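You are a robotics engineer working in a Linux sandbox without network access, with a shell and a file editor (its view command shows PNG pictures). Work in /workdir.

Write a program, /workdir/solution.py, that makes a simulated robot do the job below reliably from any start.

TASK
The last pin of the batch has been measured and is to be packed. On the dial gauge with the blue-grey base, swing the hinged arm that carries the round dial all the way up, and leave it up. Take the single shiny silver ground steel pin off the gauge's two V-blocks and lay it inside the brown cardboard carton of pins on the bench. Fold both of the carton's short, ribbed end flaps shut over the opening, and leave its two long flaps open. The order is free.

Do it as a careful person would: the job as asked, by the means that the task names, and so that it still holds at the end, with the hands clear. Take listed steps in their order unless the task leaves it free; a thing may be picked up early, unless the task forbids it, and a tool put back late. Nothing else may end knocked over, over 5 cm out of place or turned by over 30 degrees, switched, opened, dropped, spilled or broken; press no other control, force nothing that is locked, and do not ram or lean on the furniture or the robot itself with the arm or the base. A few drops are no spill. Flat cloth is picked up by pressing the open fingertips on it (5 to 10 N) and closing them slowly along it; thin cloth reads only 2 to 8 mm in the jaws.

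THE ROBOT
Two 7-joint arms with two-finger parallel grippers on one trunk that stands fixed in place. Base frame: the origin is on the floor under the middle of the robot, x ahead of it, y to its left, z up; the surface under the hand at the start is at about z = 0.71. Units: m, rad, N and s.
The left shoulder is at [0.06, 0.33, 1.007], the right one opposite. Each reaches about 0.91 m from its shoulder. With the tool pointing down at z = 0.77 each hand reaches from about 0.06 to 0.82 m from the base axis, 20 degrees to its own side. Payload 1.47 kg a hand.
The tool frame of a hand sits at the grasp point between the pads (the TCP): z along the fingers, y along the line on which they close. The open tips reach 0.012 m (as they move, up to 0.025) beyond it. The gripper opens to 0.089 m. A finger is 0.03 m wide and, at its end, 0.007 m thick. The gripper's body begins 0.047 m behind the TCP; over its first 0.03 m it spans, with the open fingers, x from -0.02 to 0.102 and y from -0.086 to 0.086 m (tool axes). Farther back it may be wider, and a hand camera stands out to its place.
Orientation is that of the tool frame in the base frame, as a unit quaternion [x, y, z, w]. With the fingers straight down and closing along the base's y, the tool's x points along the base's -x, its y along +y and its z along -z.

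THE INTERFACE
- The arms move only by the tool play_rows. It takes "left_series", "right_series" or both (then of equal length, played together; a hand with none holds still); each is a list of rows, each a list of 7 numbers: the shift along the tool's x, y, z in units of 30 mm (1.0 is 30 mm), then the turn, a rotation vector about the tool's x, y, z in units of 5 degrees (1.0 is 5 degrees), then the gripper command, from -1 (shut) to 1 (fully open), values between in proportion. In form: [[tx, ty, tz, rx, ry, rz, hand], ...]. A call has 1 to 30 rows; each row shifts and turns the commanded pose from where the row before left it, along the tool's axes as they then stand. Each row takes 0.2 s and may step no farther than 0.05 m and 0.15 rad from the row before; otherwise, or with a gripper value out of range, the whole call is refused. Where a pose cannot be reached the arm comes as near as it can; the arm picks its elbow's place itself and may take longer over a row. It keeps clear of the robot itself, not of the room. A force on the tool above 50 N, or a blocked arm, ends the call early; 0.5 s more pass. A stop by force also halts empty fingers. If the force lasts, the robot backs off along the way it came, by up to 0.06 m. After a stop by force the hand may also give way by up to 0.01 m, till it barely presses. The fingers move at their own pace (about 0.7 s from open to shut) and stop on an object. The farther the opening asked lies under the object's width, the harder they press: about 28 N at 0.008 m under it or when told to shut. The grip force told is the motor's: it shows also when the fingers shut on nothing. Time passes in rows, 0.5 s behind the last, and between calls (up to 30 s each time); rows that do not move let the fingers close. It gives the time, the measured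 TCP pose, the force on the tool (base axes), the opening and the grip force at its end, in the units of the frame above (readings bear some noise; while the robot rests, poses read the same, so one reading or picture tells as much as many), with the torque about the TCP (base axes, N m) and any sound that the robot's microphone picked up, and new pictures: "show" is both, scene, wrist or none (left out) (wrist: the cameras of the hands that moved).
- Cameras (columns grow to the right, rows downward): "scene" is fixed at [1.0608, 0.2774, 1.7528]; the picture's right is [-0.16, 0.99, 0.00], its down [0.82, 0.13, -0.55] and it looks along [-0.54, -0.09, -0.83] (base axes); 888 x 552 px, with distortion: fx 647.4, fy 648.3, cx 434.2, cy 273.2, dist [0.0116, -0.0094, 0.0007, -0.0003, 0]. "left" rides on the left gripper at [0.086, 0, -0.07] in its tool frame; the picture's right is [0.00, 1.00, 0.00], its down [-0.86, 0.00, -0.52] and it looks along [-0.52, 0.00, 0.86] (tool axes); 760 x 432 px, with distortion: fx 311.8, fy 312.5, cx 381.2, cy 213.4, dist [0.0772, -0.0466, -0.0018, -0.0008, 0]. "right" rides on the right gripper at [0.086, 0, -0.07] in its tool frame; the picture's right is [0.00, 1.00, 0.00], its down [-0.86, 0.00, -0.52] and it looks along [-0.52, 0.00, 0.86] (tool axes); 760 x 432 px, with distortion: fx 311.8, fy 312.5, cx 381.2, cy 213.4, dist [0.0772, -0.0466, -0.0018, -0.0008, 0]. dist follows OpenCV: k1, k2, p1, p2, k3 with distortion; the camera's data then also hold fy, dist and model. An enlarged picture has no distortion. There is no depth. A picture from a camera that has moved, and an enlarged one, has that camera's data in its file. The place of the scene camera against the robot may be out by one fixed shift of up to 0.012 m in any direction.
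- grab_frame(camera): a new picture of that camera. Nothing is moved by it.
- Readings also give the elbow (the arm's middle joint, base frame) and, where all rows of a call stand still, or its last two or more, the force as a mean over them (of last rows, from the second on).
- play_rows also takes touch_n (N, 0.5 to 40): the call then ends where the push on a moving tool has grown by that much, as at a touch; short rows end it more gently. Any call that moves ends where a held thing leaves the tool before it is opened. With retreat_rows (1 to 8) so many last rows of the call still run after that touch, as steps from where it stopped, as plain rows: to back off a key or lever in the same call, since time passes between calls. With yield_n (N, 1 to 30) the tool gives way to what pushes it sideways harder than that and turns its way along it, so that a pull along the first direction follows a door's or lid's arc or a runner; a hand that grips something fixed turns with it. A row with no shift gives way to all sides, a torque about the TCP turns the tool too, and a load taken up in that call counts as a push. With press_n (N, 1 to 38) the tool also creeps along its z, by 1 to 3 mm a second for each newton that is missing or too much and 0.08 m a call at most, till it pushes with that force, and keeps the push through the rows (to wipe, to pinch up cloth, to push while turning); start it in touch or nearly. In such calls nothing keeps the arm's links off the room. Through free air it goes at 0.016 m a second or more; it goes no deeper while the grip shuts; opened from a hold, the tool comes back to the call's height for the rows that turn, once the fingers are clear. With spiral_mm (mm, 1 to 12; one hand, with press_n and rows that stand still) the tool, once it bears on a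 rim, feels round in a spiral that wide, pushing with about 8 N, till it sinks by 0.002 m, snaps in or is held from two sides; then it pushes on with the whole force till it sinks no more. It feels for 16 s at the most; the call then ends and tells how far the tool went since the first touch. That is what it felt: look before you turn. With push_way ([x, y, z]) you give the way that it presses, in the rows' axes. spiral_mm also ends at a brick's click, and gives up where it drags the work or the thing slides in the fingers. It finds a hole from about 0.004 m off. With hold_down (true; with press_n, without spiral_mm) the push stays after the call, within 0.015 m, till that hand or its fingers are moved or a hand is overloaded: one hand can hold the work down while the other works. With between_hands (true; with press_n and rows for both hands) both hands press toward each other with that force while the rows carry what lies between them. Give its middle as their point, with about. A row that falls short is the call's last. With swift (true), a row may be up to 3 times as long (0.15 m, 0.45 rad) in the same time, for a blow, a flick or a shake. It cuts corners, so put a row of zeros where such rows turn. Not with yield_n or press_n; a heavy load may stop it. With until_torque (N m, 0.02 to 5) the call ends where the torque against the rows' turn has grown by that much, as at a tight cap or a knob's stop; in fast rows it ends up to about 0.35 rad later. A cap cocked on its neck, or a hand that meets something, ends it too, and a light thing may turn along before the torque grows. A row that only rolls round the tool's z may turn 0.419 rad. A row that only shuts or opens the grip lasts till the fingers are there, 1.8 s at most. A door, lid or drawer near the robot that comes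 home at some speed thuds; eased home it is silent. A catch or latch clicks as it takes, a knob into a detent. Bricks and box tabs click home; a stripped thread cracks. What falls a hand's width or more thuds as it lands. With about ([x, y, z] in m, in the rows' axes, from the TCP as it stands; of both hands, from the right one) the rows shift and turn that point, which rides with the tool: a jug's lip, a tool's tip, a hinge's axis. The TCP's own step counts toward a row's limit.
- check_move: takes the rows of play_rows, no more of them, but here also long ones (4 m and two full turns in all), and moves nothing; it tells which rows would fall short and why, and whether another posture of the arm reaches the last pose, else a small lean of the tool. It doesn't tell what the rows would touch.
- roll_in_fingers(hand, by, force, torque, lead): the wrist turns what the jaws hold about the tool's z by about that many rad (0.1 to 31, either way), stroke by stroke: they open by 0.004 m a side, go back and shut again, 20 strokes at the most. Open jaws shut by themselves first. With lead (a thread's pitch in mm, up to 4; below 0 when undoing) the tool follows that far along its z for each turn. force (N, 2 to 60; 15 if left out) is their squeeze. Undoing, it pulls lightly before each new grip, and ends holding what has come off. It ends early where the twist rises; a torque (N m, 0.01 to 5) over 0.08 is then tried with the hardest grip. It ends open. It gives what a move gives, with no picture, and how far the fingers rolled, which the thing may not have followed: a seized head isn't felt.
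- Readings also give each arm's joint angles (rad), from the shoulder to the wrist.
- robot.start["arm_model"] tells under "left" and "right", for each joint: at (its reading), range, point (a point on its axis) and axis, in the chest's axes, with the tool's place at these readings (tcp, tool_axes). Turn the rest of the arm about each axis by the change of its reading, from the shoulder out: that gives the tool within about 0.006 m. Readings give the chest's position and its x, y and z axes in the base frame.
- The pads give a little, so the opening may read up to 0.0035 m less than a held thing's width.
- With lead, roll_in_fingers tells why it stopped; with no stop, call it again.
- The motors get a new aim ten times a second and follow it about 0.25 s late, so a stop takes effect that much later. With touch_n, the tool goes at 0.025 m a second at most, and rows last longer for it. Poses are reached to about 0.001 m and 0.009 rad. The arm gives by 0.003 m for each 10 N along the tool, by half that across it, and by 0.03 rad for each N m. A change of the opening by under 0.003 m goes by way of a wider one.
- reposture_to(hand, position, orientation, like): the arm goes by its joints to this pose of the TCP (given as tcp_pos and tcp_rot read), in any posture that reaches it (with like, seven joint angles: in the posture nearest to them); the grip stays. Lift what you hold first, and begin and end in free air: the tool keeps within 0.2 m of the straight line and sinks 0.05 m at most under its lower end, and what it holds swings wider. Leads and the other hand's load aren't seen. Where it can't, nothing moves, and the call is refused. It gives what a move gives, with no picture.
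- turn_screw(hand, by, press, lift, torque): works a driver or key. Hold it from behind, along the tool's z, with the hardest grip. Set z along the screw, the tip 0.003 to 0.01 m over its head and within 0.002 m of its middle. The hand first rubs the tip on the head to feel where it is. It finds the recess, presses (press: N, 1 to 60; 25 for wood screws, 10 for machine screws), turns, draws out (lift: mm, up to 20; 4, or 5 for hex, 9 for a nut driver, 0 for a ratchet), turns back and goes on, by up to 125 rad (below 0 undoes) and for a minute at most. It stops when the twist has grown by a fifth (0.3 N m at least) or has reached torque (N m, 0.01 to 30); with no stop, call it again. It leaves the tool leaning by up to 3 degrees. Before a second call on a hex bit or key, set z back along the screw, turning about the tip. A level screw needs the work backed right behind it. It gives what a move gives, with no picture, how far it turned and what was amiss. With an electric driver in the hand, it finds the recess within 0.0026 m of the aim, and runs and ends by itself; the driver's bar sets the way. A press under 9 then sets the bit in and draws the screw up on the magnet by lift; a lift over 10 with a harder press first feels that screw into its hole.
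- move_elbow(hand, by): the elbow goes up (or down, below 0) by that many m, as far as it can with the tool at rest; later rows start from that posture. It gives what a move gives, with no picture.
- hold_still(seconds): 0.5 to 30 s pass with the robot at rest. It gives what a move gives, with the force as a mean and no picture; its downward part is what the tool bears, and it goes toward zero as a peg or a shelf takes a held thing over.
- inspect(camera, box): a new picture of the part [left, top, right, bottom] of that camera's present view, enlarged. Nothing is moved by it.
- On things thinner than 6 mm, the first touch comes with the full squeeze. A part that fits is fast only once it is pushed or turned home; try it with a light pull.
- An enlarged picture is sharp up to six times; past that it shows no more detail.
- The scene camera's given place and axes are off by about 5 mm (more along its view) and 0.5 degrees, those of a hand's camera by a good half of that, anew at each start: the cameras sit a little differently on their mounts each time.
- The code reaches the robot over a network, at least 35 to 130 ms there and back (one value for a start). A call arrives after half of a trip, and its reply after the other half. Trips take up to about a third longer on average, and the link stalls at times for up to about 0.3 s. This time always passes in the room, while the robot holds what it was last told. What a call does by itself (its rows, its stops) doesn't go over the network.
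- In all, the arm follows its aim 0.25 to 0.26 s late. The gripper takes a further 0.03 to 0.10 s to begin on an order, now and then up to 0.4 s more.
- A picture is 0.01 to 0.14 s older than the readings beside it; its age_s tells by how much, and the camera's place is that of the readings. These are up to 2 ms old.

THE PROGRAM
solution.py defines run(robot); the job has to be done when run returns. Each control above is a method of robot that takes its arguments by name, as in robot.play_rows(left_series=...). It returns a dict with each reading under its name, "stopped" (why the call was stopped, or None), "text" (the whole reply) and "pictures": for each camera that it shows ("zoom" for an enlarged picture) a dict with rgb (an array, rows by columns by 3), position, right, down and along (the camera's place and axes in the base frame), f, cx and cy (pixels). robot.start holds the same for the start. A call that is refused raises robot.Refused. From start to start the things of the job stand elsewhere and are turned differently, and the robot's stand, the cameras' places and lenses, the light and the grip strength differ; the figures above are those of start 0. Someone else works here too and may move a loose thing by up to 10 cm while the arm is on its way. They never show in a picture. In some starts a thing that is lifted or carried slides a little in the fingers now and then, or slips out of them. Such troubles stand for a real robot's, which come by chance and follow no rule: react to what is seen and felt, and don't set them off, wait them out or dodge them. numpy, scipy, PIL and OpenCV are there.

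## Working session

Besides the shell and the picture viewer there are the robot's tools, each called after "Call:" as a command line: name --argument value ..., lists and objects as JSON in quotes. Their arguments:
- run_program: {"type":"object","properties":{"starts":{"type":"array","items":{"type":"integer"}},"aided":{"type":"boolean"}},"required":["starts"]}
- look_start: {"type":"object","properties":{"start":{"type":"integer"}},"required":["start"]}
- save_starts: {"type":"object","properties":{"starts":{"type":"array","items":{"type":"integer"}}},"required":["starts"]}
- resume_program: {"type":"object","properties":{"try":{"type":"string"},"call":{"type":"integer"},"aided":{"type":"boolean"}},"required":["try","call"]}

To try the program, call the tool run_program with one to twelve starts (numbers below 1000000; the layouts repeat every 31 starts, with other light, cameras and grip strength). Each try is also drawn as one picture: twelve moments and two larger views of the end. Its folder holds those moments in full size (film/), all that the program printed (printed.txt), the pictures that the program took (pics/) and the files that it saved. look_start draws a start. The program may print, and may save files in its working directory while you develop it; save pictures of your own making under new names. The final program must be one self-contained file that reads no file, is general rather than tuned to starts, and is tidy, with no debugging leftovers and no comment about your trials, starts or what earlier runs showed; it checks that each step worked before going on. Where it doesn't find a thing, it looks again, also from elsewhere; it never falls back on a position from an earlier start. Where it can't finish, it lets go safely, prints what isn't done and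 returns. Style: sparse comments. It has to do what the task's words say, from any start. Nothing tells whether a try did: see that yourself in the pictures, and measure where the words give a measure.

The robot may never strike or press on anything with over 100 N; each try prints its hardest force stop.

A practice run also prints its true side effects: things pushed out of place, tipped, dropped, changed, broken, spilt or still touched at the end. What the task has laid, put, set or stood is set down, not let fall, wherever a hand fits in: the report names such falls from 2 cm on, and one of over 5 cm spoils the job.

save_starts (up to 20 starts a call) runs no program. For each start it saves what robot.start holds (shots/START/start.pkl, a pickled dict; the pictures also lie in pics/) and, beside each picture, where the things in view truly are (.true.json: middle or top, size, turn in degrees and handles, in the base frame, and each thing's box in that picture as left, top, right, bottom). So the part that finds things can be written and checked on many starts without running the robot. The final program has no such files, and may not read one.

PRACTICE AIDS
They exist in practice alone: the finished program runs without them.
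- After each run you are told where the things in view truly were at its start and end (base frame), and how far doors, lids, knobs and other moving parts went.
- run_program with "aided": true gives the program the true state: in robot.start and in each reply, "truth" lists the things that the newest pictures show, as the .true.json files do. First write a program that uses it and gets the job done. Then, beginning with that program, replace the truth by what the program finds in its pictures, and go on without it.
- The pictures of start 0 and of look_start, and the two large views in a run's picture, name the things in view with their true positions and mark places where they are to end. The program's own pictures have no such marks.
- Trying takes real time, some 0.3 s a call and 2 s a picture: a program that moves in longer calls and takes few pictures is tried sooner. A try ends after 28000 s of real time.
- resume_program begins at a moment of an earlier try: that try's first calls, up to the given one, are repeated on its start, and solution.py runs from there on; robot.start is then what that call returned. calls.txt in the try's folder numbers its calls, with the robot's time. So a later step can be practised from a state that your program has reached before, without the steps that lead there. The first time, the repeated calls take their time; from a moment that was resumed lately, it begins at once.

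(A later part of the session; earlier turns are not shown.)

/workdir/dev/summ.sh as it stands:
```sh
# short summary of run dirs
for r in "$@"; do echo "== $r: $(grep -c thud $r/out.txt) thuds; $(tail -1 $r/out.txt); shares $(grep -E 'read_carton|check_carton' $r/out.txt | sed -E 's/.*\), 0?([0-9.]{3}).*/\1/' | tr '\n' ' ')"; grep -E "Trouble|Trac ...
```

Call:
run_program --starts '[105,114,97,102,103,109,110,111,112,116,118,119]'

```text
start 105: the program ran to its end; ended at 236 s after 101 calls; force stops 0; side effects: none; picture: runs/012_start105/film.png
truly, at the start (base frame, m): comparator arm middle [0.668, 0.47, 0.833], turned to -0.0 degrees (shut 0.0, open 100.0); ground steel pin middle [0.705, 0.47, 0.738], turned -90.0 degrees; pin carton top [0.548, -0.065, 0.714], turned 93.0 degrees; pin carton outer short flap middle [0.559, -0.261, 0.826], turned to 170.2 degrees (shut 0.0, open 140.0); pin carton inner short flap middle [0.537, 0.131, 0.819], turned to 178.2 degrees (shut 0.0, open 140.0); pin carton plain flap middle [0.456, -0.07, 0.866], turned to 99.0 degrees (shut 0.0, open 140.0); pin carton taped flap middle [0.665, -0.059, 0.852], turned to 136.2 degrees (shut 0.0, open 140.0); degreaser spray bottle trigger middle [0.45, 0.821, 0.89], turned to -0.0 degrees (shut 0.0, open 20.0); pin carton middle [0.548, -0.065, 0.765], turned 93.0 degrees; unground steel pin middle [0.553, -0.065, 0.73], turned -173.0 degrees; unground steel pin middle [0.553, -0.052, 0.73], turned -173.0 degrees; unground steel pin middle [0.555, -0.077, 0.73], turned -173.0 degrees; unground steel pin middle [0.555, -0.089, 0.73], turned -173.0 degrees; unground steel pin middle [0.555, -0.102, 0.73], turned -173.0 degrees; unground steel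 pin middle [0.554, -0.115, 0.73], turned -173.0 degrees; unground steel pin middle [0.558, -0.127, 0.73], turned -173.0 degrees
truly, at the end (base frame, m): comparator arm middle [0.53, 0.47, 0.867], turned to 100.0 degrees (shut 0.0, open 100.0); ground steel pin middle [0.549, -0.066, 0.742], turned 93.0 degrees; pin carton top [0.548, -0.065, 0.714], turned 93.0 degrees; pin carton outer short flap middle [0.553, -0.157, 0.818], turned to -0.0 degrees (shut 0.0, open 140.0); pin carton inner short flap middle [0.543, 0.027, 0.818], turned to -0.0 degrees (shut 0.0, open 140.0); degreaser spray bottle trigger middle [0.45, 0.821, 0.89], turned to -0.0 degrees (shut 0.0, open 20.0); comparator needle middle [0.524, 0.462, 0.878], turned to -135.0 degrees (shut -140.0, open 140.0); comparator plunger middle [0.589, 0.47, 0.879], slid to -0.0 (shut 0.0, open 0.005); oil tin middle [0.47, 0.72, 0.745], turned -90.0 degrees; degreaser spray bottle middle [0.46, 0.85, 0.822], turned 70.0 degrees
truly, parts that move: comparator arm turns from 0 (shut) to 100 (open) degrees: -0 at the start, -0 to 100 on the way, 100 at the end; pin carton outer short flap turns from 0 (shut) to 140 (open) degrees: 170.2 at the start, -0 to 170.3 on the way, -0 at the end; pin carton inner short flap turns from 0 (shut) to 140 (open) degrees: 178.2 at the start, -0 to 178.6 on the way, -0 at the end; pin carton plain flap turns from 0 (shut) to 140 (open) degrees: 99 at the start, 99 to 99.2 on the way, 99.2 at the end; pin carton taped flap turns from 0 (shut) to 140 (open) degrees: 136.2 at the start, 136.2 to 136.9 on the way, 136.9 at the end; degreaser spray bottle trigger turns from 0 (shut) to 20 (open) degrees: -0 at the start, -0 to -0 on the way, -0 at the end; driving dog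 screw turns from 0 (shut) to 450 (open) degrees: 0 at the start, 0 to 0 on the way, 0 at the end; comparator plunger slides from 0 (shut) to 5 (open) mm: -0 at the start, -0 to -0 on the way, -0 at the end
Done: arm up, pin packed, short flaps shut.

start 114: the program ran to its end; ended at 379 s after 162 calls; force stops 0; side effects: none; picture: runs/012_start114/film.png
truly, at the start (base frame, m): comparator arm middle [0.818, 0.47, 0.833], turned to -0.0 degrees (shut 0.0, open 100.0); ground steel pin middle [0.766, 0.447, 0.738], turned -100.0 degrees; pin carton top [0.649, -0.167, 0.714], turned -77.0 degrees; pin carton outer short flap middle [0.605, 0.024, 0.826], turned to 170.2 degrees (shut 0.0, open 140.0); pin carton inner short flap middle [0.693, -0.358, 0.819], turned to 178.2 degrees (shut 0.0, open 140.0); pin carton taped flap middle [0.534, -0.194, 0.852], turned to 136.2 degrees (shut 0.0, open 140.0); degreaser spray bottle trigger middle [0.6, 0.821, 0.89], turned to -0.0 degrees (shut 0.0, open 20.0)
truly, at the end (base frame, m): comparator arm middle [0.68, 0.47, 0.867], turned to 100.0 degrees (shut 0.0, open 100.0); ground steel pin middle [0.64, -0.131, 0.742], turned -77.0 degrees; pin carton outer short flap middle [0.628, -0.077, 0.818], turned to -0.0 degrees (shut 0.0, open 140.0); pin carton inner short flap middle [0.67, -0.257, 0.818], turned to -0.0 degrees (shut 0.0, open 140.0); degreaser spray bottle trigger middle [0.6, 0.821, 0.89], turned to -0.0 degrees (shut 0.0, open 20.0)
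truly, parts that move: comparator arm turns from 0 (shut) to 100 (open) degrees: -0 at the start, -0 to 100 on the way, 100 at the end; pin carton outer short flap turns from 0 (shut) to 140 (open) degrees: 170.2 at the start, -0 to 170.3 on the way, -0 at the end; pin carton inner short flap turns from 0 (shut) to 140 (open) degrees: 178.2 at the start, -0 to 178.6 on the way, -0 at the end; pin carton taped flap turns from 0 (shut) to 140 (open) degrees: 136.2 at the start, 136.2 to 137 on the way, 137 at the end; degreaser spray bottle trigger turns from 0 (shut) to 20 (open) degrees: -0 at the start, -0 to -0 on the way, -0 at the end; pin carton plain flap turns from 0 (shut) to 140 (open) degrees: 99 at the start, 99 to 99.2 on the way, 99.2 at the end; comparator plunger slides from 0 (shut) to 5 (open) mm: -0 at the start, -0 to -0 on the way, -0 at the end; comparator needle turns from -140 (shut) to 140 (open) degrees: -135 at the start, -135 to -135 on the way, -135 at the end
Done: arm up, pin packed, short flaps shut.

start 97: the program ran to its end; ended at 250 s after 108 calls; force stops 0; side effects: none; picture: runs/012_start97/film.png
truly, at the start (base frame, m): comparator arm middle [0.768, 0.42, 0.833], turned to -0.0 degrees (shut 0.0, open 100.0); ground steel pin middle [0.726, 0.438, 0.738], turned -114.0 degrees; pin carton top [0.586, -0.153, 0.714], turned 95.0 degrees; pin carton outer short flap middle [0.602, -0.348, 0.826], turned to 170.2 degrees (shut 0.0, open 140.0); pin carton inner short flap middle [0.57, 0.043, 0.819], turned to 178.2 degrees (shut 0.0, open 140.0); pin carton plain flap middle [0.494, -0.161, 0.866], turned to 99.0 degrees (shut 0.0, open 140.0); degreaser spray bottle trigger middle [0.55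, 0.771, 0.89], turned to -0.0 degrees (shut 0.0, open 20.0); degreaser spray bottle middle [0.56, 0.8, 0.822], turned 70.0 degrees; pin carton taped flap middle [0.703, -0.143, 0.852], turned to 136.2 degrees (shut 0.0, open 140.0); pin carton middle [0.586, -0.153, 0.765], turned 95.0 degrees; oil tin middle [0.57, 0.67, 0.745], turned -90.0 degrees; unground steel pin middle [0.59, -0.14, 0.73], turned -171.0 degrees; unground steel pin middle [0.591, -0.152, 0.73], turned -171.0 degrees; unground steel pin middle [0.594, -0.165, 0.73], turned -171.0 degrees; unground steel pin middle [0.594, -0.177, 0.73], turned -171.0 degrees; unground steel pin middle [0.594, -0.19, 0.73], turned -171.0 degrees
truly, at the end (base frame, m): comparator arm middle [0.63, 0.42, 0.867], turned to 100.0 degrees (shut 0.0, open 100.0); ground steel pin middle [0.584, -0.114, 0.739], turned 95.0 degrees; pin carton outer short flap middle [0.594, -0.245, 0.818], turned to -0.0 degrees (shut 0.0, open 140.0); pin carton inner short flap middle [0.578, -0.061, 0.818], turned to -0.0 degrees (shut 0.0, open 140.0); degreaser spray bottle trigger middle [0.55, 0.771, 0.89], turned to -0.0 degrees (shut 0.0, open 20.0)
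truly, parts that move: comparator arm turns from 0 (shut) to 100 (open) degrees: -0 at the start, -0 to 100 on the way, 100 at the end; pin carton outer short flap turns from 0 (shut) to 140 (open) degrees: 170.2 at the start, -0 to 170.3 on the way, -0 at the end; pin carton inner short flap turns from 0 (shut) to 140 (open) degrees: 178.2 at the start, -0 to 178.7 on the way, -0 at the end; pin carton plain flap turns from 0 (shut) to 140 (open) degrees: 99 at the start, 99 to 99.2 on the way, 99.2 at the end; degreaser spray bottle trigger turns from 0 (shut) to 20 (open) degrees: -0 at the start, -0 to -0 on the way, -0 at the end; pin carton taped flap turns from 0 (shut) to 140 (open) degrees: 136.2 at the start, 136.2 to 137 on the way, 137 at the end; driving dog screw turns from 0 (shut) to 450 (open) degrees: 0 at the start, 0 to 0 on the way, 0 at the end; comparator needle turns from -140 (shut) to 140 (open) degrees: -135 at the start, -135 to -135 on the way, -135 at the end
Done: arm up, pin packed, short flaps shut.

start 102: the program ran to its end; ended at 256 s after 109 calls; force stops 0; side effects: none; picture: runs/012_start102/film.png
truly, at the start (base frame, m): comparator arm middle [0.718, 0.07, 0.833], turned to -0.0 degrees (shut 0.0, open 100.0); ground steel pin middle [0.649, 0.037, 0.738], turned 54.0 degrees; pin carton top [0.549, -0.495, 0.714], turned 179.0 degrees; pin carton outer short flap middle [0.745, -0.498, 0.827], turned to 170.2 degrees (shut 0.0, open 140.0); pin carton inner short flap middle [0.353, -0.492, 0.819], turned to 178.2 degrees (shut 0.0, open 140.0); degreaser spray bottle trigger middle [0.5, 0.421, 0.89], turned to -0.0 degrees (shut 0.0, open 20.0); pin carton plain flap middle [0.548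, -0.587, 0.866], turned to 99.0 degrees (shut 0.0, open 140.0); degreaser spray bottle middle [0.51, 0.45, 0.822], turned 70.0 degrees; pin carton taped flap middle [0.551, -0.377, 0.852], turned to 136.2 degrees (shut 0.0, open 140.0); oil can middle [0.54, 0.62, 0.803], turned -70.0 degrees; oil tin middle [0.52, 0.32, 0.745], turned -90.0 degrees; pin carton middle [0.549, -0.495, 0.765], turned 179.0 degrees; unground steel pin middle [0.419, -0.489, 0.72], turned -87.0 degrees; unground steel pin middle [0.431, -0.49, 0.72], turned -87.0 degrees; unground steel pin middle [0.444, -0.488, 0.72], turned -87.0 degrees; unground steel pin middle [0.456, -0.487, 0.72], turned -87.0 degrees
truly, at the end (base frame, m): comparator arm middle [0.58, 0.07, 0.867], turned to 100.0 degrees (shut 0.0, open 100.0); ground steel pin middle [0.542, -0.495, 0.742], turned 179.0 degrees; pin carton outer short flap middle [0.642, -0.497, 0.818], turned to -0.0 degrees (shut 0.0, open 140.0); pin carton inner short flap middle [0.457, -0.494, 0.818], turned to -0.0 degrees (shut 0.0, open 140.0); degreaser spray bottle trigger middle [0.5, 0.421, 0.89], turned to -0.0 degrees (shut 0.0, open 20.0); pin carton plain flap middle [0.548, -0.588, 0.866], turned to 99.2 degrees (shut 0.0, open 140.0); degreaser spray bottle middle [0.51, 0.45, 0.822], turned 70.0 degrees; unground steel pin middle [0.419, -0.489, 0.72], turned -87.0 degrees; pin carton taped flap middle [0.551, -0.377, 0.852], turned to 136.9 degrees (shut 0.0, open 140.0); unground steel pin middle [0.431, -0.49, 0.72], turned -87.0 degrees; unground steel pin middle [0.444, -0.488, 0.72], turned -87.0 degrees; oil can middle [0.54, 0.62, 0.803], turned -70.0 degrees; unground steel pin middle [0.456, -0.487, 0.72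], turned -87.0 degrees
truly, parts that move: comparator arm turns from 0 (shut) to 100 (open) degrees: -0 at the start, -0 to 100 on the way, 100 at the end; pin carton outer short flap turns from 0 (shut) to 140 (open) degrees: 170.2 at the start, -0 to 170.3 on the way, -0 at the end; pin carton inner short flap turns from 0 (shut) to 140 (open) degrees: 178.2 at the start, -0 to 178.6 on the way, -0 at the end; degreaser spray bottle trigger turns from 0 (shut) to 20 (open) degrees: -0 at the start, -0 to -0 on the way, -0 at the end; pin carton plain flap turns from 0 (shut) to 140 (open) degrees: 99 at the start, 99 to 99.2 on the way, 99.2 at the end; pin carton taped flap turns from 0 (shut) to 140 (open) degrees: 136.2 at the start, 136.2 to 136.9 on the way, 136.9 at the end; comparator needle turns from -140 (shut) to 140 (open) degrees: -135 at the start, -135.1 to -135 on the way, -135 at the end; driving dog screw turns from 0 (shut) to 450 (open) degrees: 0 at the start, 0 to 0 on the way, 0 at the end
Done: arm up, pin packed, short flaps shut.

start 103: the program ran to its end; ended at 341 s after 156 calls; force stops 0; side effects: none; picture: runs/012_start103/film.png
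truly, at the start (base frame, m): comparator arm middle [0.668, 0.47, 0.833], turned to -0.0 degrees (shut 0.0, open 100.0); ground steel pin middle [0.622, 0.442, 0.738], turned -107.0 degrees; pin carton top [0.494, -0.115, 0.714], turned 174.0 degrees; pin carton outer short flap middle [0.689, -0.136, 0.827], turned to 170.2 degrees (shut 0.0, open 140.0); pin carton inner short flap middle [0.299, -0.094, 0.819], turned to 178.2 degrees (shut 0.0, open 140.0); pin carton taped flap middle [0.507, 0.002, 0.852], turned to 136.2 degrees (shut 0.0, open 140.0); pin carton plain flap middle [0.484, -0.207, 0.866], turned to 99.0 degrees (shut 0.0, open 140.0); pin carton middle [0.494, -0.115, 0.765], turned 174.0 degrees; unground steel pin middle [0.39, -0.098, 0.72], turned -92.0 degrees; unground steel pin middle [0.377, -0.099, 0.72], turned -92.0 degrees; unground steel pin middle [0.402, -0.098, 0.72], turned -92.0 degrees; unground steel pin middle [0.365, -0.097, 0.72], turned -92.0 degrees; unground steel pin middle [0.414, -0.102, 0.72], turned -92.0 degrees; unground steel pin middle [0.427, -0.104, 0.72], turned -92.0 degrees; unground steel pin middle [0.482, -0.108, 0.73], turned -92.0 degrees; unground steel pin middle [0.439, -0.103, 0.72], turned -92.0 degrees
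truly, at the end (base frame, m): comparator arm middle [0.53, 0.47, 0.867], turned to 100.0 degrees (shut 0.0, open 100.0); ground steel pin middle [0.494, -0.115, 0.742], turned -7.0 degrees; pin carton outer short flap middle [0.586, -0.125, 0.818], turned to -0.0 degrees (shut 0.0, open 140.0); pin carton inner short flap middle [0.402, -0.105, 0.818], turned to -0.0 degrees (shut 0.0, open 140.0); degreaser spray bottle trigger middle [0.45, 0.821, 0.89], turned to -0.0 degrees (shut 0.0, open 20.0); comparator needle middle [0.524, 0.462, 0.878], turned to -135.0 degrees (shut -140.0, open 140.0); comparator plunger middle [0.589, 0.47, 0.879], slid to -0.0 (shut 0.0, open 0.005); oil tin middle [0.47, 0.72, 0.745], turned -90.0 degrees; degreaser spray bottle middle [0.46, 0.85, 0.822], turned 70.0 degrees
truly, parts that move: comparator arm turns from 0 (shut) to 100 (open) degrees: -0 at the start, -0 to 100 on the way, 100 at the end; pin carton outer short flap turns from 0 (shut) to 140 (open) degrees: 170.2 at the start, -0 to 170.3 on the way, -0 at the end; pin carton inner short flap turns from 0 (shut) to 140 (open) degrees: 178.2 at the start, -0 to 178.6 on the way, -0 at the end; pin carton taped flap turns from 0 (shut) to 140 (open) degrees: 136.2 at the start, 136.2 to 136.9 on the way, 136.9 at the end; pin carton plain flap turns from 0 (shut) to 140 (open) degrees: 99 at the start, 99 to 99.2 on the way, 99.2 at the end; degreaser spray bottle trigger turns from 0 (shut) to 20 (open) degrees: -0 at the start, -0 to -0 on the way, -0 at the end; driving dog screw turns from 0 (shut) to 450 (open) degrees: 0 at the start, 0 to 0 on the way, 0 at the end; comparator needle turns from -140 (shut) to 140 (open) degrees: -135 at the start, -135 to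 -135 on the way, -135 at the end
Trouble: something is in the way under the flap.
Trouble: something is in the way under the flap.
Trouble: something is in the way under the flap.
Done: arm up, pin packed, short flaps shut.

start 109: the program ran to its end; ended at 253 s after 108 calls; force stops 0; side effects: none; picture: runs/012_start109/film.png
truly, at the start (base frame, m): comparator arm middle [0.718, 0.37, 0.833], turned to -0.0 degrees (shut 0.0, open 100.0); ground steel pin middle [0.68, 0.355, 0.738], turned -76.0 degrees; pin carton top [0.549, -0.151, 0.714], turned 111.0 degrees; pin carton outer short flap middle [0.619, -0.334, 0.826], turned to 170.2 degrees (shut 0.0, open 140.0); pin carton inner short flap middle [0.478, 0.032, 0.819], turned to 178.2 degrees (shut 0.0, open 140.0); pin carton plain flap middle [0.463, -0.184, 0.866], turned to 99.0 degrees (shut 0.0, open 140.0); degreaser spray bottle trigger middle [0.5, 0.721, 0.89], turned to -0.0 degrees (shut 0.0, open 20.0); pin carton taped flap middle [0.659, -0.109, 0.852], turned to 136.2 degrees (shut 0.0, open 140.0); degreaser spray bottle middle [0.51, 0.75, 0.822], turned 70.0 degrees; pin carton middle [0.549, -0.151, 0.765], turned 111.0 degrees
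truly, at the end (base frame, m): comparator arm middle [0.58, 0.37, 0.867], turned to 100.0 degrees (shut 0.0, open 100.0); ground steel pin middle [0.542, -0.131, 0.741], turned -69.0 degrees; pin carton outer short flap middle [0.582, -0.237, 0.818], turned to -0.0 degrees (shut 0.0, open 140.0); pin carton inner short flap middle [0.516, -0.065, 0.818], turned to -0.0 degrees (shut 0.0, open 140.0); degreaser spray bottle trigger middle [0.5, 0.721, 0.89], turned to -0.0 degrees (shut 0.0, open 20.0); degreaser spray bottle middle [0.51, 0.75, 0.822], turned 70.0 degrees; comparator needle middle [0.574, 0.362, 0.878], turned to -135.0 degrees (shut -140.0, open 140.0); oil tin middle [0.52, 0.62, 0.745], turned -90.0 degrees
truly, parts that move: comparator arm turns from 0 (shut) to 100 (open) degrees: -0 at the start, -0 to 100 on the way, 100 at the end; pin carton outer short flap turns from 0 (shut) to 140 (open) degrees: 170.2 at the start, -0 to 170.3 on the way, -0 at the end; pin carton inner short flap turns from 0 (shut) to 140 (open) degrees: 178.2 at the start, -0 to 178.7 on the way, -0 at the end; pin carton plain flap turns from 0 (shut) to 140 (open) degrees: 99 at the start, 99 to 99.2 on the way, 99.2 at the end; degreaser spray bottle trigger turns from 0 (shut) to 20 (open) degrees: -0 at the start, -0 to -0 on the way, -0 at the end; pin carton taped flap turns from 0 (shut) to 140 (open) degrees: 136.2 at the start, 136.2 to 137 on the way, 137 at the end; driving dog screw turns from 0 (shut) to 450 (open) degrees: 0 at the start, 0 to 0 on the way, 0 at the end; comparator plunger slides from 0 (shut) to 5 (open) mm: -0 at the start, -0 to -0 on the way, -0 at the end
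Done: arm up, pin packed, short flaps shut.

start 110: the program ran to its end; ended at 231 s after 101 calls; force stops 0; side effects: none; picture: runs/012_start110/film.png
truly, at the start (base frame, m): comparator arm middle [0.668, 0.42, 0.833], turned to -0.0 degrees (shut 0.0, open 100.0); ground steel pin middle [0.705, 0.42, 0.738], turned -90.0 degrees; pin carton top [0.488, -0.092, 0.714], turned -71.0 degrees; pin carton outer short flap middle [0.426, 0.093, 0.827], turned to 170.2 degrees (shut 0.0, open 140.0); pin carton inner short flap middle [0.551, -0.278, 0.819], turned to 178.2 degrees (shut 0.0, open 140.0); pin carton taped flap middle [0.377, -0.13, 0.853], turned to 136.2 degrees (shut 0.0, open 140.0); degreaser spray bottle trigger middle [0.45, 0.771, 0.89], turned to -0.0 degrees (shut 0.0, open 20.0); pin carton plain flap middle [0.576, -0.063, 0.866], turned to 99.0 degrees (shut 0.0, open 140.0); pin carton middle [0.488, -0.092, 0.765], turned -71.0 degrees; unground steel pin middle [0.478, -0.083, 0.73], turned 23.0 degrees; unground steel pin middle [0.475, -0.071, 0.73], turned 23.0 degrees; unground steel pin middle [0.471, -0.059, 0.73], turned 23.0 degrees; unground steel pin middle [0.483, -0.094, 0.73], turned 23.0 degrees; unground steel pin middle [0.469, -0.046, 0.73], turned 23.0 degrees; unground steel pin middle [0.462, -0.036, 0.73], turned 23.0 degrees; unground steel pin middle [0.487, -0.106, 0.73], turned 23.0 degrees
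truly, at the end (base frame, m): comparator arm middle [0.53, 0.42, 0.867], turned to 100.0 degrees (shut 0.0, open 100.0); ground steel pin middle [0.489, -0.092, 0.742], turned 109.0 degrees; pin carton outer short flap middle [0.459, -0.004, 0.818], turned to -0.0 degrees (shut 0.0, open 140.0); pin carton inner short flap middle [0.517, -0.18, 0.818], turned to -0.0 degrees (shut 0.0, open 140.0); degreaser spray bottle trigger middle [0.45, 0.771, 0.89], turned to -0.0 degrees (shut 0.0, open 20.0); comparator needle middle [0.524, 0.412, 0.878], turned to -135.0 degrees (shut -140.0, open 140.0); degreaser spray bottle middle [0.46, 0.8, 0.822], turned 70.0 degrees; comparator plunger middle [0.589, 0.42, 0.879], slid to -0.0 (shut 0.0, open 0.005); oil tin middle [0.47, 0.67, 0.745], turned -90.0 degrees
truly, parts that move: comparator arm turns from 0 (shut) to 100 (open) degrees: -0 at the start, -0 to 100 on the way, 100 at the end; pin carton outer short flap turns from 0 (shut) to 140 (open) degrees: 170.2 at the start, -0 to 170.3 on the way, -0 at the end; pin carton inner short flap turns from 0 (shut) to 140 (open) degrees: 178.2 at the start, -0 to 178.6 on the way, -0 at the end; pin carton taped flap turns from 0 (shut) to 140 (open) degrees: 136.2 at the start, 136.2 to 136.9 on the way, 136.9 at the end; degreaser spray bottle trigger turns from 0 (shut) to 20 (open) degrees: -0 at the start, -0 to -0 on the way, -0 at the end; pin carton plain flap turns from 0 (shut) to 140 (open) degrees: 99 at the start, 99 to 99.2 on the way, 99.2 at the end; driving dog screw turns from 0 (shut) to 450 (open) degrees: 0 at the start, 0 to 0 on the way, 0 at the end; comparator needle turns from -140 (shut) to 140 (open) degrees: -135 at the start, -135 to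 -135 on the way, -135 at the end
Done: arm up, pin packed, short flaps shut.

start 111: the program ran to its end; ended at 233 s after 101 calls; force stops 0; side effects: none; picture: runs/012_start111/film.png
truly, at the start (base frame, m): comparator arm middle [0.618, 0.42, 0.833], turned to -0.0 degrees (shut 0.0, open 100.0); ground steel pin middle [0.655, 0.42, 0.738], turned -90.0 degrees; pin carton top [0.423, -0.189, 0.714], turned -82.0 degrees; pin carton outer short flap middle [0.396, 0.005, 0.827], turned to 170.2 degrees (shut 0.0, open 140.0); pin carton inner short flap middle [0.45, -0.384, 0.819], turned to 178.2 degrees (shut 0.0, open 140.0); pin carton taped flap middle [0.306, -0.205, 0.853], turned to 136.2 degrees (shut 0.0, open 140.0); pin carton plain flap middle [0.515, -0.177, 0.866], turned to 99.0 degrees (shut 0.0, open 140.0); degreaser spray bottle trigger middle [0.4, 0.771, 0.89], turned to -0.0 degrees (shut 0.0, open 20.0); pin carton middle [0.423, -0.189, 0.765], turned -82.0 degrees; unground steel pin middle [0.408, -0.129, 0.73], turned 12.0 degrees; unground steel pin middle [0.413, -0.153, 0.73], turned 12.0 degrees; unground steel pin middle [0.413, -0.14, 0.73], turned 12.0 degrees; unground steel pin middle [0.406, -0.116, 0.73], turned 12.0 degrees; unground steel pin middle [0.414, -0.165, 0.73], turned 12.0 degrees; unground steel pin middle [0.408, -0.104, 0.73], turned 12.0 degrees; unground steel pin middle [0.415, -0.178, 0.73], turned 12.0 degrees
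truly, at the end (base frame, m): comparator arm middle [0.48, 0.42, 0.867], turned to 100.0 degrees (shut 0.0, open 100.0); ground steel pin middle [0.423, -0.192, 0.742], turned 98.0 degrees; pin carton outer short flap middle [0.41, -0.097, 0.818], turned to -0.0 degrees (shut 0.0, open 140.0); pin carton inner short flap middle [0.436, -0.281, 0.818], turned to -0.0 degrees (shut 0.0, open 140.0); degreaser spray bottle trigger middle [0.4, 0.771, 0.89], turned to -0.0 degrees (shut 0.0, open 20.0); comparator needle middle [0.474, 0.412, 0.878], turned to -135.0 degrees (shut -140.0, open 140.0); comparator plunger middle [0.539, 0.42, 0.879], slid to -0.0 (shut 0.0, open 0.005); degreaser spray bottle middle [0.41, 0.8, 0.822], turned 70.0 degrees; oil tin middle [0.42, 0.67, 0.745], turned -90.0 degrees
truly, parts that move: comparator arm turns from 0 (shut) to 100 (open) degrees: -0 at the start, -0 to 100 on the way, 100 at the end; pin carton outer short flap turns from 0 (shut) to 140 (open) degrees: 170.2 at the start, -0 to 170.3 on the way, -0 at the end; pin carton inner short flap turns from 0 (shut) to 140 (open) degrees: 178.2 at the start, -0 to 178.6 on the way, -0 at the end; pin carton taped flap turns from 0 (shut) to 140 (open) degrees: 136.2 at the start, 136.2 to 136.9 on the way, 136.9 at the end; pin carton plain flap turns from 0 (shut) to 140 (open) degrees: 99 at the start, 99 to 99.2 on the way, 99.2 at the end; degreaser spray bottle trigger turns from 0 (shut) to 20 (open) degrees: -0 at the start, -0 to -0 on the way, -0 at the end; driving dog screw turns from 0 (shut) to 450 (open) degrees: 0 at the start, 0 to 0 on the way, 0 at the end; comparator plunger slides from 0 (shut) to 5 (open) mm: -0 at the start, -0 to -0 on the way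, -0 at the end
Done: arm up, pin packed, short flaps shut.

start 112: the program ran to its end; ended at 231 s after 101 calls; force stops 0; side effects: none; picture: runs/012_start112/film.png
truly, at the start (base frame, m): comparator arm middle [0.618, 0.42, 0.833], turned to -0.0 degrees (shut 0.0, open 100.0); ground steel pin middle [0.655, 0.42, 0.738], turned -90.0 degrees; pin carton top [0.47, -0.219, 0.714], turned -72.0 degrees; pin carton outer short flap middle [0.408, -0.033, 0.826], turned to 170.2 degrees (shut 0.0, open 140.0); pin carton inner short flap middle [0.532, -0.406, 0.819], turned to 178.2 degrees (shut 0.0, open 140.0); degreaser spray bottle trigger middle [0.4, 0.771, 0.89], turned to -0.0 degrees (shut 0.0, open 20.0); pin carton taped flap middle [0.358, -0.256, 0.852], turned to 136.2 degrees (shut 0.0, open 140.0); pin carton plain flap middle [0.558, -0.19, 0.866], turned to 99.0 degrees (shut 0.0, open 140.0); degreaser spray bottle middle [0.41, 0.8, 0.822], turned 70.0 degrees; oil tin middle [0.42, 0.67, 0.745], turned -90.0 degrees; unground steel pin middle [0.424, -0.103, 0.73], turned 22.0 degrees; unground steel pin middle [0.429, -0.115, 0.73], turned 22.0 degrees; unground steel pin middle [0.432, -0.127, 0.73], turned 22.0 degrees; unground steel pin middle [0.439, -0.138, 0.73], turned 22.0 degrees; unground steel pin middle [0.44, -0.151, 0.73], turned 22.0 degrees; unground steel pin middle [0.444, -0.163, 0.73], turned 22.0 degrees
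truly, at the end (base frame, m): comparator arm middle [0.48, 0.42, 0.867], turned to 100.0 degrees (shut 0.0, open 100.0); ground steel pin middle [0.468, -0.22, 0.742], turned 108.0 degrees; pin carton outer short flap middle [0.441, -0.131, 0.818], turned to -0.0 degrees (shut 0.0, open 140.0); pin carton inner short flap middle [0.499, -0.307, 0.818], turned to -0.0 degrees (shut 0.0, open 140.0); degreaser spray bottle trigger middle [0.4, 0.771, 0.89], turned to -0.0 degrees (shut 0.0, open 20.0); comparator needle middle [0.474, 0.412, 0.878], turned to -135.0 degrees (shut -140.0, open 140.0); comparator plunger middle [0.539, 0.42, 0.879], slid to -0.0 (shut 0.0, open 0.005); degreaser spray bottle middle [0.41, 0.8, 0.822], turned 70.0 degrees; oil tin middle [0.42, 0.67, 0.745], turned -90.0 degrees; pin carton taped flap middle [0.358, -0.256, 0.852], turned to 136.9 degrees (shut 0.0, open 140.0)
truly, parts that move: comparator arm turns from 0 (shut) to 100 (open) degrees: -0 at the start, -0 to 100 on the way, 100 at the end; pin carton outer short flap turns from 0 (shut) to 140 (open) degrees: 170.2 at the start, -0 to 170.3 on the way, -0 at the end; pin carton inner short flap turns from 0 (shut) to 140 (open) degrees: 178.2 at the start, -0 to 178.6 on the way, -0 at the end; degreaser spray bottle trigger turns from 0 (shut) to 20 (open) degrees: -0 at the start, -0 to -0 on the way, -0 at the end; pin carton taped flap turns from 0 (shut) to 140 (open) degrees: 136.2 at the start, 136.2 to 136.9 on the way, 136.9 at the end; pin carton plain flap turns from 0 (shut) to 140 (open) degrees: 99 at the start, 99 to 99.2 on the way, 99.2 at the end; comparator needle turns from -140 (shut) to 140 (open) degrees: -135 at the start, -135.1 to -135 on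 the way, -135 at the end; driving dog screw turns from 0 (shut) to 450 (open) degrees: 0 at the start, 0 to 0 on the way, 0 at the end
Done: arm up, pin packed, short flaps shut.

start 116: the program ran to its end; ended at 250 s after 109 calls; force stops 0; side effects: none; picture: runs/012_start116/film.png
truly, at the start (base frame, m): comparator arm middle [0.668, 0.32, 0.833], turned to -0.0 degrees (shut 0.0, open 100.0); ground steel pin middle [0.611, 0.305, 0.738], turned 98.0 degrees; pin carton top [0.5, -0.216, 0.714], turned 112.0 degrees; pin carton outer short flap middle [0.572, -0.398, 0.826], turned to 170.2 degrees (shut 0.0, open 140.0); pin carton inner short flap middle [0.427, -0.034, 0.819], turned to 178.2 degrees (shut 0.0, open 140.0); pin carton plain flap middle [0.414, -0.25, 0.866], turned to 99.0 degrees (shut 0.0, open 140.0); pin carton taped flap middle [0.609, -0.173, 0.852], turned to 136.2 degrees (shut 0.0, open 140.0); pin carton middle [0.5, -0.216, 0.765], turned 112.0 degrees; comparator needle middle [0.68, 0.312, 0.837], turned to -135.0 degrees (shut -140.0, open 140.0); unground steel pin middle [0.5, -0.202, 0.73], turned -154.0 degrees; unground steel pin middle [0.505, -0.214, 0.73], turned -154.0 degrees; unground steel pin middle [0.511, -0.225, 0.73], turned -154.0 degrees; unground steel pin middle [0.514, -0.237, 0.73], turned -154.0 degrees; unground steel pin middle [0.519, -0.249, 0.73], turned -154.0 degrees; unground steel pin middle [0.521, -0.261, 0.73], turned -154.0 degrees; unground steel pin middle [0.529, -0.271, 0.73], turned -154.0 degrees
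truly, at the end (base frame, m): comparator arm middle [0.53, 0.32, 0.867], turned to 100.0 degrees (shut 0.0, open 100.0); ground steel pin middle [0.492, -0.196, 0.741], turned 111.0 degrees; pin carton top [0.5, -0.216, 0.714], turned 112.0 degrees; pin carton outer short flap middle [0.534, -0.302, 0.818], turned to -0.0 degrees (shut 0.0, open 140.0); pin carton inner short flap middle [0.466, -0.13, 0.818], turned to -0.0 degrees (shut 0.0, open 140.0); degreaser spray bottle trigger middle [0.45, 0.671, 0.89], turned to -0.0 degrees (shut 0.0, open 20.0); degreaser spray bottle middle [0.46, 0.7, 0.822], turned 70.0 degrees; oil tin middle [0.47, 0.57, 0.745], turned -90.0 degrees; comparator needle middle [0.524, 0.312, 0.878], turned to -135.0 degrees (shut -140.0, open 140.0)
truly, parts that move: comparator arm turns from 0 (shut) to 100 (open) degrees: -0 at the start, -0 to 100 on the way, 100 at the end; pin carton outer short flap turns from 0 (shut) to 140 (open) degrees: 170.2 at the start, -0 to 170.3 on the way, -0 at the end; pin carton inner short flap turns from 0 (shut) to 140 (open) degrees: 178.2 at the start, -0 to 178.7 on the way, -0 at the end; pin carton plain flap turns from 0 (shut) to 140 (open) degrees: 99 at the start, 99 to 99.2 on the way, 99.2 at the end; pin carton taped flap turns from 0 (shut) to 140 (open) degrees: 136.2 at the start, 136.2 to 137 on the way, 137 at the end; comparator needle turns from -140 (shut) to 140 (open) degrees: -135 at the start, -135.1 to -135 on the way, -135 at the end; driving dog screw turns from 0 (shut) to 450 (open) degrees: 0 at the start, 0 to 0 on the way, 0 at the end; degreaser spray bottle trigger turns from 0 (shut) to 20 (open) degrees: -0 at the start, -0 to -0 on the way, -0 at the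 end
Done: arm up, pin packed, short flaps shut.

start 118: the program ran to its end; ended at 249 s after 109 calls; force stops 0; side effects: none; picture: runs/012_start118/film.png
truly, at the start (base frame, m): comparator arm middle [0.668, 0.42, 0.833], turned to -0.0 degrees (shut 0.0, open 100.0); ground steel pin middle [0.62, 0.402, 0.738], turned 96.0 degrees; pin carton outer short flap middle [0.454, -0.419, 0.826], turned to 170.2 degrees (shut 0.0, open 140.0); pin carton inner short flap middle [0.574, -0.046, 0.819], turned to 178.2 degrees (shut 0.0, open 140.0); pin carton plain flap middle [0.426, -0.205, 0.866], turned to 99.0 degrees (shut 0.0, open 140.0); pin carton taped flap middle [0.626, -0.269, 0.852], turned to 136.2 degrees (shut 0.0, open 140.0); comparator needle middle [0.68, 0.412, 0.837], turned to -135.0 degrees (shut -140.0, open 140.0); pin carton middle [0.514, -0.233, 0.765], turned 72.0 degrees; unground steel pin middle [0.523, -0.223, 0.73], turned 166.0 degrees; unground steel pin middle [0.519, -0.235, 0.73], turned 166.0 degrees; unground steel pin middle [0.517, -0.247, 0.73], turned 166.0 degrees; unground steel pin middle [0.512, -0.258, 0.73], turned 166.0 degrees; unground steel pin middle [0.53, -0.193, 0.72], turned 166.0 degrees; unground steel pin middle [0.539, -0.17, 0.72], turned 166.0 degrees; unground steel pin middle [0.543, -0.158, 0.72], turned 166.0 degrees; unground steel pin middle [0.537, -0.182, 0.72], turned 166.0 degrees
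truly, at the end (base frame, m): comparator arm middle [0.53, 0.42, 0.867], turned to 100.0 degrees (shut 0.0, open 100.0); ground steel pin middle [0.528, -0.194, 0.739], turned 72.0 degrees; pin carton outer short flap middle [0.486, -0.321, 0.818], turned to -0.0 degrees (shut 0.0, open 140.0); pin carton inner short flap middle [0.542, -0.145, 0.818], turned to -0.0 degrees (shut 0.0, open 140.0); degreaser spray bottle trigger middle [0.45, 0.771, 0.89], turned to -0.0 degrees (shut 0.0, open 20.0); comparator needle middle [0.524, 0.412, 0.878], turned to -135.0 degrees (shut -140.0, open 140.0); degreaser spray bottle middle [0.46, 0.8, 0.822], turned 70.0 degrees; comparator plunger middle [0.589, 0.42, 0.879], slid to -0.0 (shut 0.0, open 0.005); oil tin middle [0.47, 0.67, 0.745], turned -90.0 degrees
truly, parts that move: comparator arm turns from 0 (shut) to 100 (open) degrees: -0 at the start, -0 to 100 on the way, 100 at the end; pin carton outer short flap turns from 0 (shut) to 140 (open) degrees: 170.2 at the start, -0 to 170.3 on the way, -0 at the end; pin carton inner short flap turns from 0 (shut) to 140 (open) degrees: 178.2 at the start, -0 to 178.7 on the way, -0 at the end; pin carton plain flap turns from 0 (shut) to 140 (open) degrees: 99 at the start, 99 to 99.2 on the way, 99.2 at the end; pin carton taped flap turns from 0 (shut) to 140 (open) degrees: 136.2 at the start, 136.2 to 137 on the way, 137 at the end; comparator needle turns from -140 (shut) to 140 (open) degrees: -135 at the start, -135.1 to -135 on the way, -135 at the end; degreaser spray bottle trigger turns from 0 (shut) to 20 (open) degrees: -0 at the start, -0 to -0 on the way, -0 at the end; comparator plunger slides from 0 (shut) to 5 (open) mm: -0 at the start, -0 to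 -0 on the way, -0 at the end
Done: arm up, pin packed, short flaps shut.

start 119: the program ran to its end; ended at 228 s after 101 calls; force stops 0; side effects: none; picture: runs/012_start119/film.png
truly, at the start (base frame, m): comparator arm middle [0.618, 0.42, 0.833], turned to -0.0 degrees (shut 0.0, open 100.0); ground steel pin middle [0.655, 0.42, 0.738], turned -90.0 degrees; pin carton top [0.467, -0.045, 0.714], turned -96.0 degrees; pin carton outer short flap middle [0.486, 0.15, 0.826], turned to 170.2 degrees (shut 0.0, open 140.0); pin carton inner short flap middle [0.448, -0.241, 0.819], turned to 178.2 degrees (shut 0.0, open 140.0); pin carton taped flap middle [0.35, -0.034, 0.852], turned to 136.2 degrees (shut 0.0, open 140.0); pin carton plain flap middle [0.559, -0.054, 0.866], turned to 99.0 degrees (shut 0.0, open 140.0); pin carton middle [0.467, -0.045, 0.765], turned -96.0 degrees; unground steel pin middle [0.46, -0.057, 0.73], turned -2.0 degrees; unground steel pin middle [0.462, -0.045, 0.73], turned -2.0 degrees; unground steel pin middle [0.461, -0.032, 0.73], turned -2.0 degrees; unground steel pin middle [0.464, -0.02, 0.73], turned -2.0 degrees; unground steel pin middle [0.465, -0.008, 0.73], turned -2.0 degrees; unground steel pin middle [0.456, -0.1, 0.72], turned -2.0 degrees; unground steel pin middle [0.459, -0.075, 0.72], turned -2.0 degrees; unground steel pin middle [0.46, -0.088, 0.72], turned -2.0 degrees
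truly, at the end (base frame, m): comparator arm middle [0.48, 0.42, 0.867], turned to 100.0 degrees (shut 0.0, open 100.0); ground steel pin middle [0.468, -0.047, 0.742], turned 85.0 degrees; pin carton outer short flap middle [0.476, 0.047, 0.818], turned to -0.0 degrees (shut 0.0, open 140.0); pin carton inner short flap middle [0.458, -0.137, 0.818], turned to -0.0 degrees (shut 0.0, open 140.0); degreaser spray bottle trigger middle [0.4, 0.771, 0.89], turned to -0.0 degrees (shut 0.0, open 20.0); comparator needle middle [0.474, 0.412, 0.878], turned to -135.0 degrees (shut -140.0, open 140.0); comparator plunger middle [0.539, 0.42, 0.879], slid to -0.0 (shut 0.0, open 0.005); degreaser spray bottle middle [0.41, 0.8, 0.822], turned 70.0 degrees; oil tin middle [0.42, 0.67, 0.745], turned -90.0 degrees
truly, parts that move: comparator arm turns from 0 (shut) to 100 (open) degrees: -0 at the start, -0 to 100 on the way, 100 at the end; pin carton outer short flap turns from 0 (shut) to 140 (open) degrees: 170.2 at the start, -0 to 170.3 on the way, -0 at the end; pin carton inner short flap turns from 0 (shut) to 140 (open) degrees: 178.2 at the start, -0 to 178.6 on the way, -0 at the end; pin carton taped flap turns from 0 (shut) to 140 (open) degrees: 136.2 at the start, 136.2 to 136.9 on the way, 136.9 at the end; pin carton plain flap turns from 0 (shut) to 140 (open) degrees: 99 at the start, 99 to 99.2 on the way, 99.2 at the end; degreaser spray bottle trigger turns from 0 (shut) to 20 (open) degrees: -0 at the start, -0 to -0 on the way, -0 at the end; driving dog screw turns from 0 (shut) to 450 (open) degrees: 0 at the start, 0 to 0 on the way, 0 at the end; comparator plunger slides from 0 (shut) to 5 (open) mm: -0 at the start, -0 to -0 on the way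, -0 at the end
Done: arm up, pin packed, short flaps shut.
```

```bash
cd /workdir; sh dev/summ.sh runs/012* | cut -c1-170; grep -A45 -m1 plan_fold runs/012_start103/out.txt | grep -v flap_angle | sed 's/the force on the tool changed by as much as was asked; the c*//' | cut -c1-170; grep -h -E "check_pin" runs/012*/out.txt | cut -c1-110
```

```text
== runs/012_start102: 2 thuds; time [256.5] cpu 26; shares .86 .82 .85 .83 .86 .75 .94 .76 
== runs/012_start103: 2 thuds; time [340.5] cpu 27; shares .89 .75 .92 .89 .86 .88 .89 .91 .90 .91 .90 .89 .84 .88 
Trouble: something is in the way under the flap.
Trouble: something is in the way under the flap.
Trouble: something is in the way under the flap.
== runs/012_start105: 1 thuds; time [236.1] cpu 20; shares .96 .90 .88 .96 .88 .97 .91 .92 
plan_grasp -> None
== runs/012_start109: 0 thuds; time [253.4] cpu 24; shares .87 .88 .72 .85 .84 .86 .97 .88 
== runs/012_start110: 1 thuds; time [231.0] cpu 22; shares .82 .80 .93 .83 .94 .82 .94 .84 
plan_grasp -> None
== runs/012_start111: 0 thuds; time [232.8] cpu 21; shares .91 .89 .97 .90 .92 .93 .89 .95 
plan_grasp -> None
== runs/012_start112: 1 thuds; time [231.0] cpu 23; shares .82 .76 .85 .83 .85 .92 .92 .92 
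plan_grasp -> None
== runs/012_start114: 1 thuds; time [378.6] cpu 40; shares .89 .87 .87 .80 .88 .92 .97 .69 .95 
set_down @45
search_pin @55
set_down @73
search_pin @83
== runs/012_start116: 1 thuds; time [249.8] cpu 23; shares .88 .82 .90 .88 .79 .87 .95 .87 
== runs/012_start118: 1 thuds; time [248.6] cpu 23; shares .92 .93 .97 .93 .86 .96 .76 .98 
== runs/012_start119: 1 thuds; time [228.0] cpu 21; shares .87 .88 .92 .88 .95 .87 .80 .86 
plan_grasp -> None
== runs/012_start97: 0 thuds; time [249.6] cpu 26; shares .94 .89 .83 .94 .92 .94 .92 .91 
plan_grasp -> None
plan_fold -> Fold(0, 'right', -90)
fold @61
  check_carton -> (Carton([  0.4943  -0.1139 173.8774] [168. 173. 132.  98.]), 0.867)
  ! @67 t150.1 stopped in row 5 (right hand):  [] at [0.7111, -0.2621, 0.8302] w 0.0
  ! @68 t151.8 stopped in row 5 (right hand):  [] at [0.712, -0.2475, 0.8324] w 0.0
Trouble: something is in the way under the flap.
back_off @69
look_at_carton @71
  read_carton -> (Carton([  0.499   -0.1139 173.6943] [170. 176. 134.  98.]), 0.886)
plan_fold -> Fold(0, 'right', -90)
fold @76
  check_carton -> (Carton([  0.4947  -0.1142 173.7935] [166. 173. 132.  98.]), 0.893)
  ! @82 t180.1 stopped in row 8 (right hand):  [] at [0.7132, -0.2488, 0.8266] w 0.0
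  ! @83 t181.6 stopped in row 5 (right hand):  [] at [0.7134, -0.2353, 0.828] w 0.0
Trouble: something is in the way under the flap.
back_off @85
look_at_carton @87
  read_carton -> (Carton([  0.4984  -0.1133 173.6488] [166. 176. 134.  98.]), 0.915)
plan_fold -> Fold(0, 'right', -90)
fold @92
  check_carton -> (Carton([  0.4946  -0.1139 173.9883] [163. 175. 132.  98.]), 0.901)
  ! @98 t210.6 stopped in row 11 (right hand): [] at [0.7152, -0.2378, 0.821] w 0.0
  ! @99 t212.1 stopped in row 3 (right hand):  [] at [0.715, -0.2297, 0.824] w 0.0
Trouble: something is in the way under the flap.
back_off @100
look_at_carton @102
  read_carton -> (Carton([  0.4986  -0.1142 173.7431] [166. 176. 135.  98.]), 0.915)
plan_fold -> Fold(0, 'right', -90)
fold @107
  check_carton -> (Carton([  0.4945  -0.1137 174.0249] [163. 173. 133.  98.]), 0.904)
  ! @113 t240.4 stopped in row 11 (right hand): [] at [0.7156, -0.2293, 0.8212] w 0.0
  ! @119 t260.8 stopped in row 15 (right hand): ['heard: thud'] at [0.5685, -0.1223, 0.8435] w 0.0
look_at_carton @120
  read_carton -> (Carton([  0.499   -0.1136 173.7931] [ -0. 176. 134.  98.]), 0.895)
plan_fold -> Fold(1, 'left', -90)
fold @126
  check_carton -> (Carton([  0.4946  -0.115  173.7794] [ -0. 177. 137.  96.]), 0.846)
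  ! @138 t307.4 stopped in row 17 (left hand):  ['heard: thud'] at [0.429, -0.1054, 0.8434] w 0.0001
  check_pin -> (Pin([0.6475 0.0375 0.738 ] yaw 53.9 tilt -0.0), 0.942)
  check_pin -> (Pin([0.622  0.4435 0.738 ] yaw 72.5 tilt -0.0), 0.934)
  check_pin -> (Pin([0.7064 0.4695 0.738 ] yaw 89.9 tilt 0.0), 0.981)
  check_pin -> (Pin([0.6796 0.3561 0.738 ] yaw 104.1 tilt -0.0), 0.953)
  check_pin -> (Pin([0.7058 0.4201 0.738 ] yaw 89.8 tilt -0.0), 0.988)
  check_pin -> (Pin([0.6556 0.4182 0.738 ] yaw 89.6 tilt -0.0), 0.981)
  check_pin -> (Pin([0.6532 0.4188 0.738 ] yaw 90.0 tilt 0.0), 0.981)
  check_pin -> (Pin([0.7651 0.4473 0.738 ] yaw 80.5 tilt -0.0), 0.979)
  check_pin -> (Pin([0.7306 0.1426 0.716 ] yaw 0.1 tilt -0.0), 0.907)
  check_pin -> (Pin([0.6822 0.192  0.716 ] yaw 0.2 tilt -0.0), 0.926)
  check_pin -> (Pin([0.6121 0.307  0.738 ] yaw 97.6 tilt -0.0), 1.000)
  check_pin -> (Pin([0.62   0.4019 0.738 ] yaw 96.1 tilt -0.0), 1.000)
  check_pin -> (Pin([0.6555 0.4183 0.738 ] yaw 90.1 tilt -0.0), 0.975)
  check_pin -> (Pin([0.7248 0.4358 0.738 ] yaw 66.0 tilt 0.0), 1.000)
```

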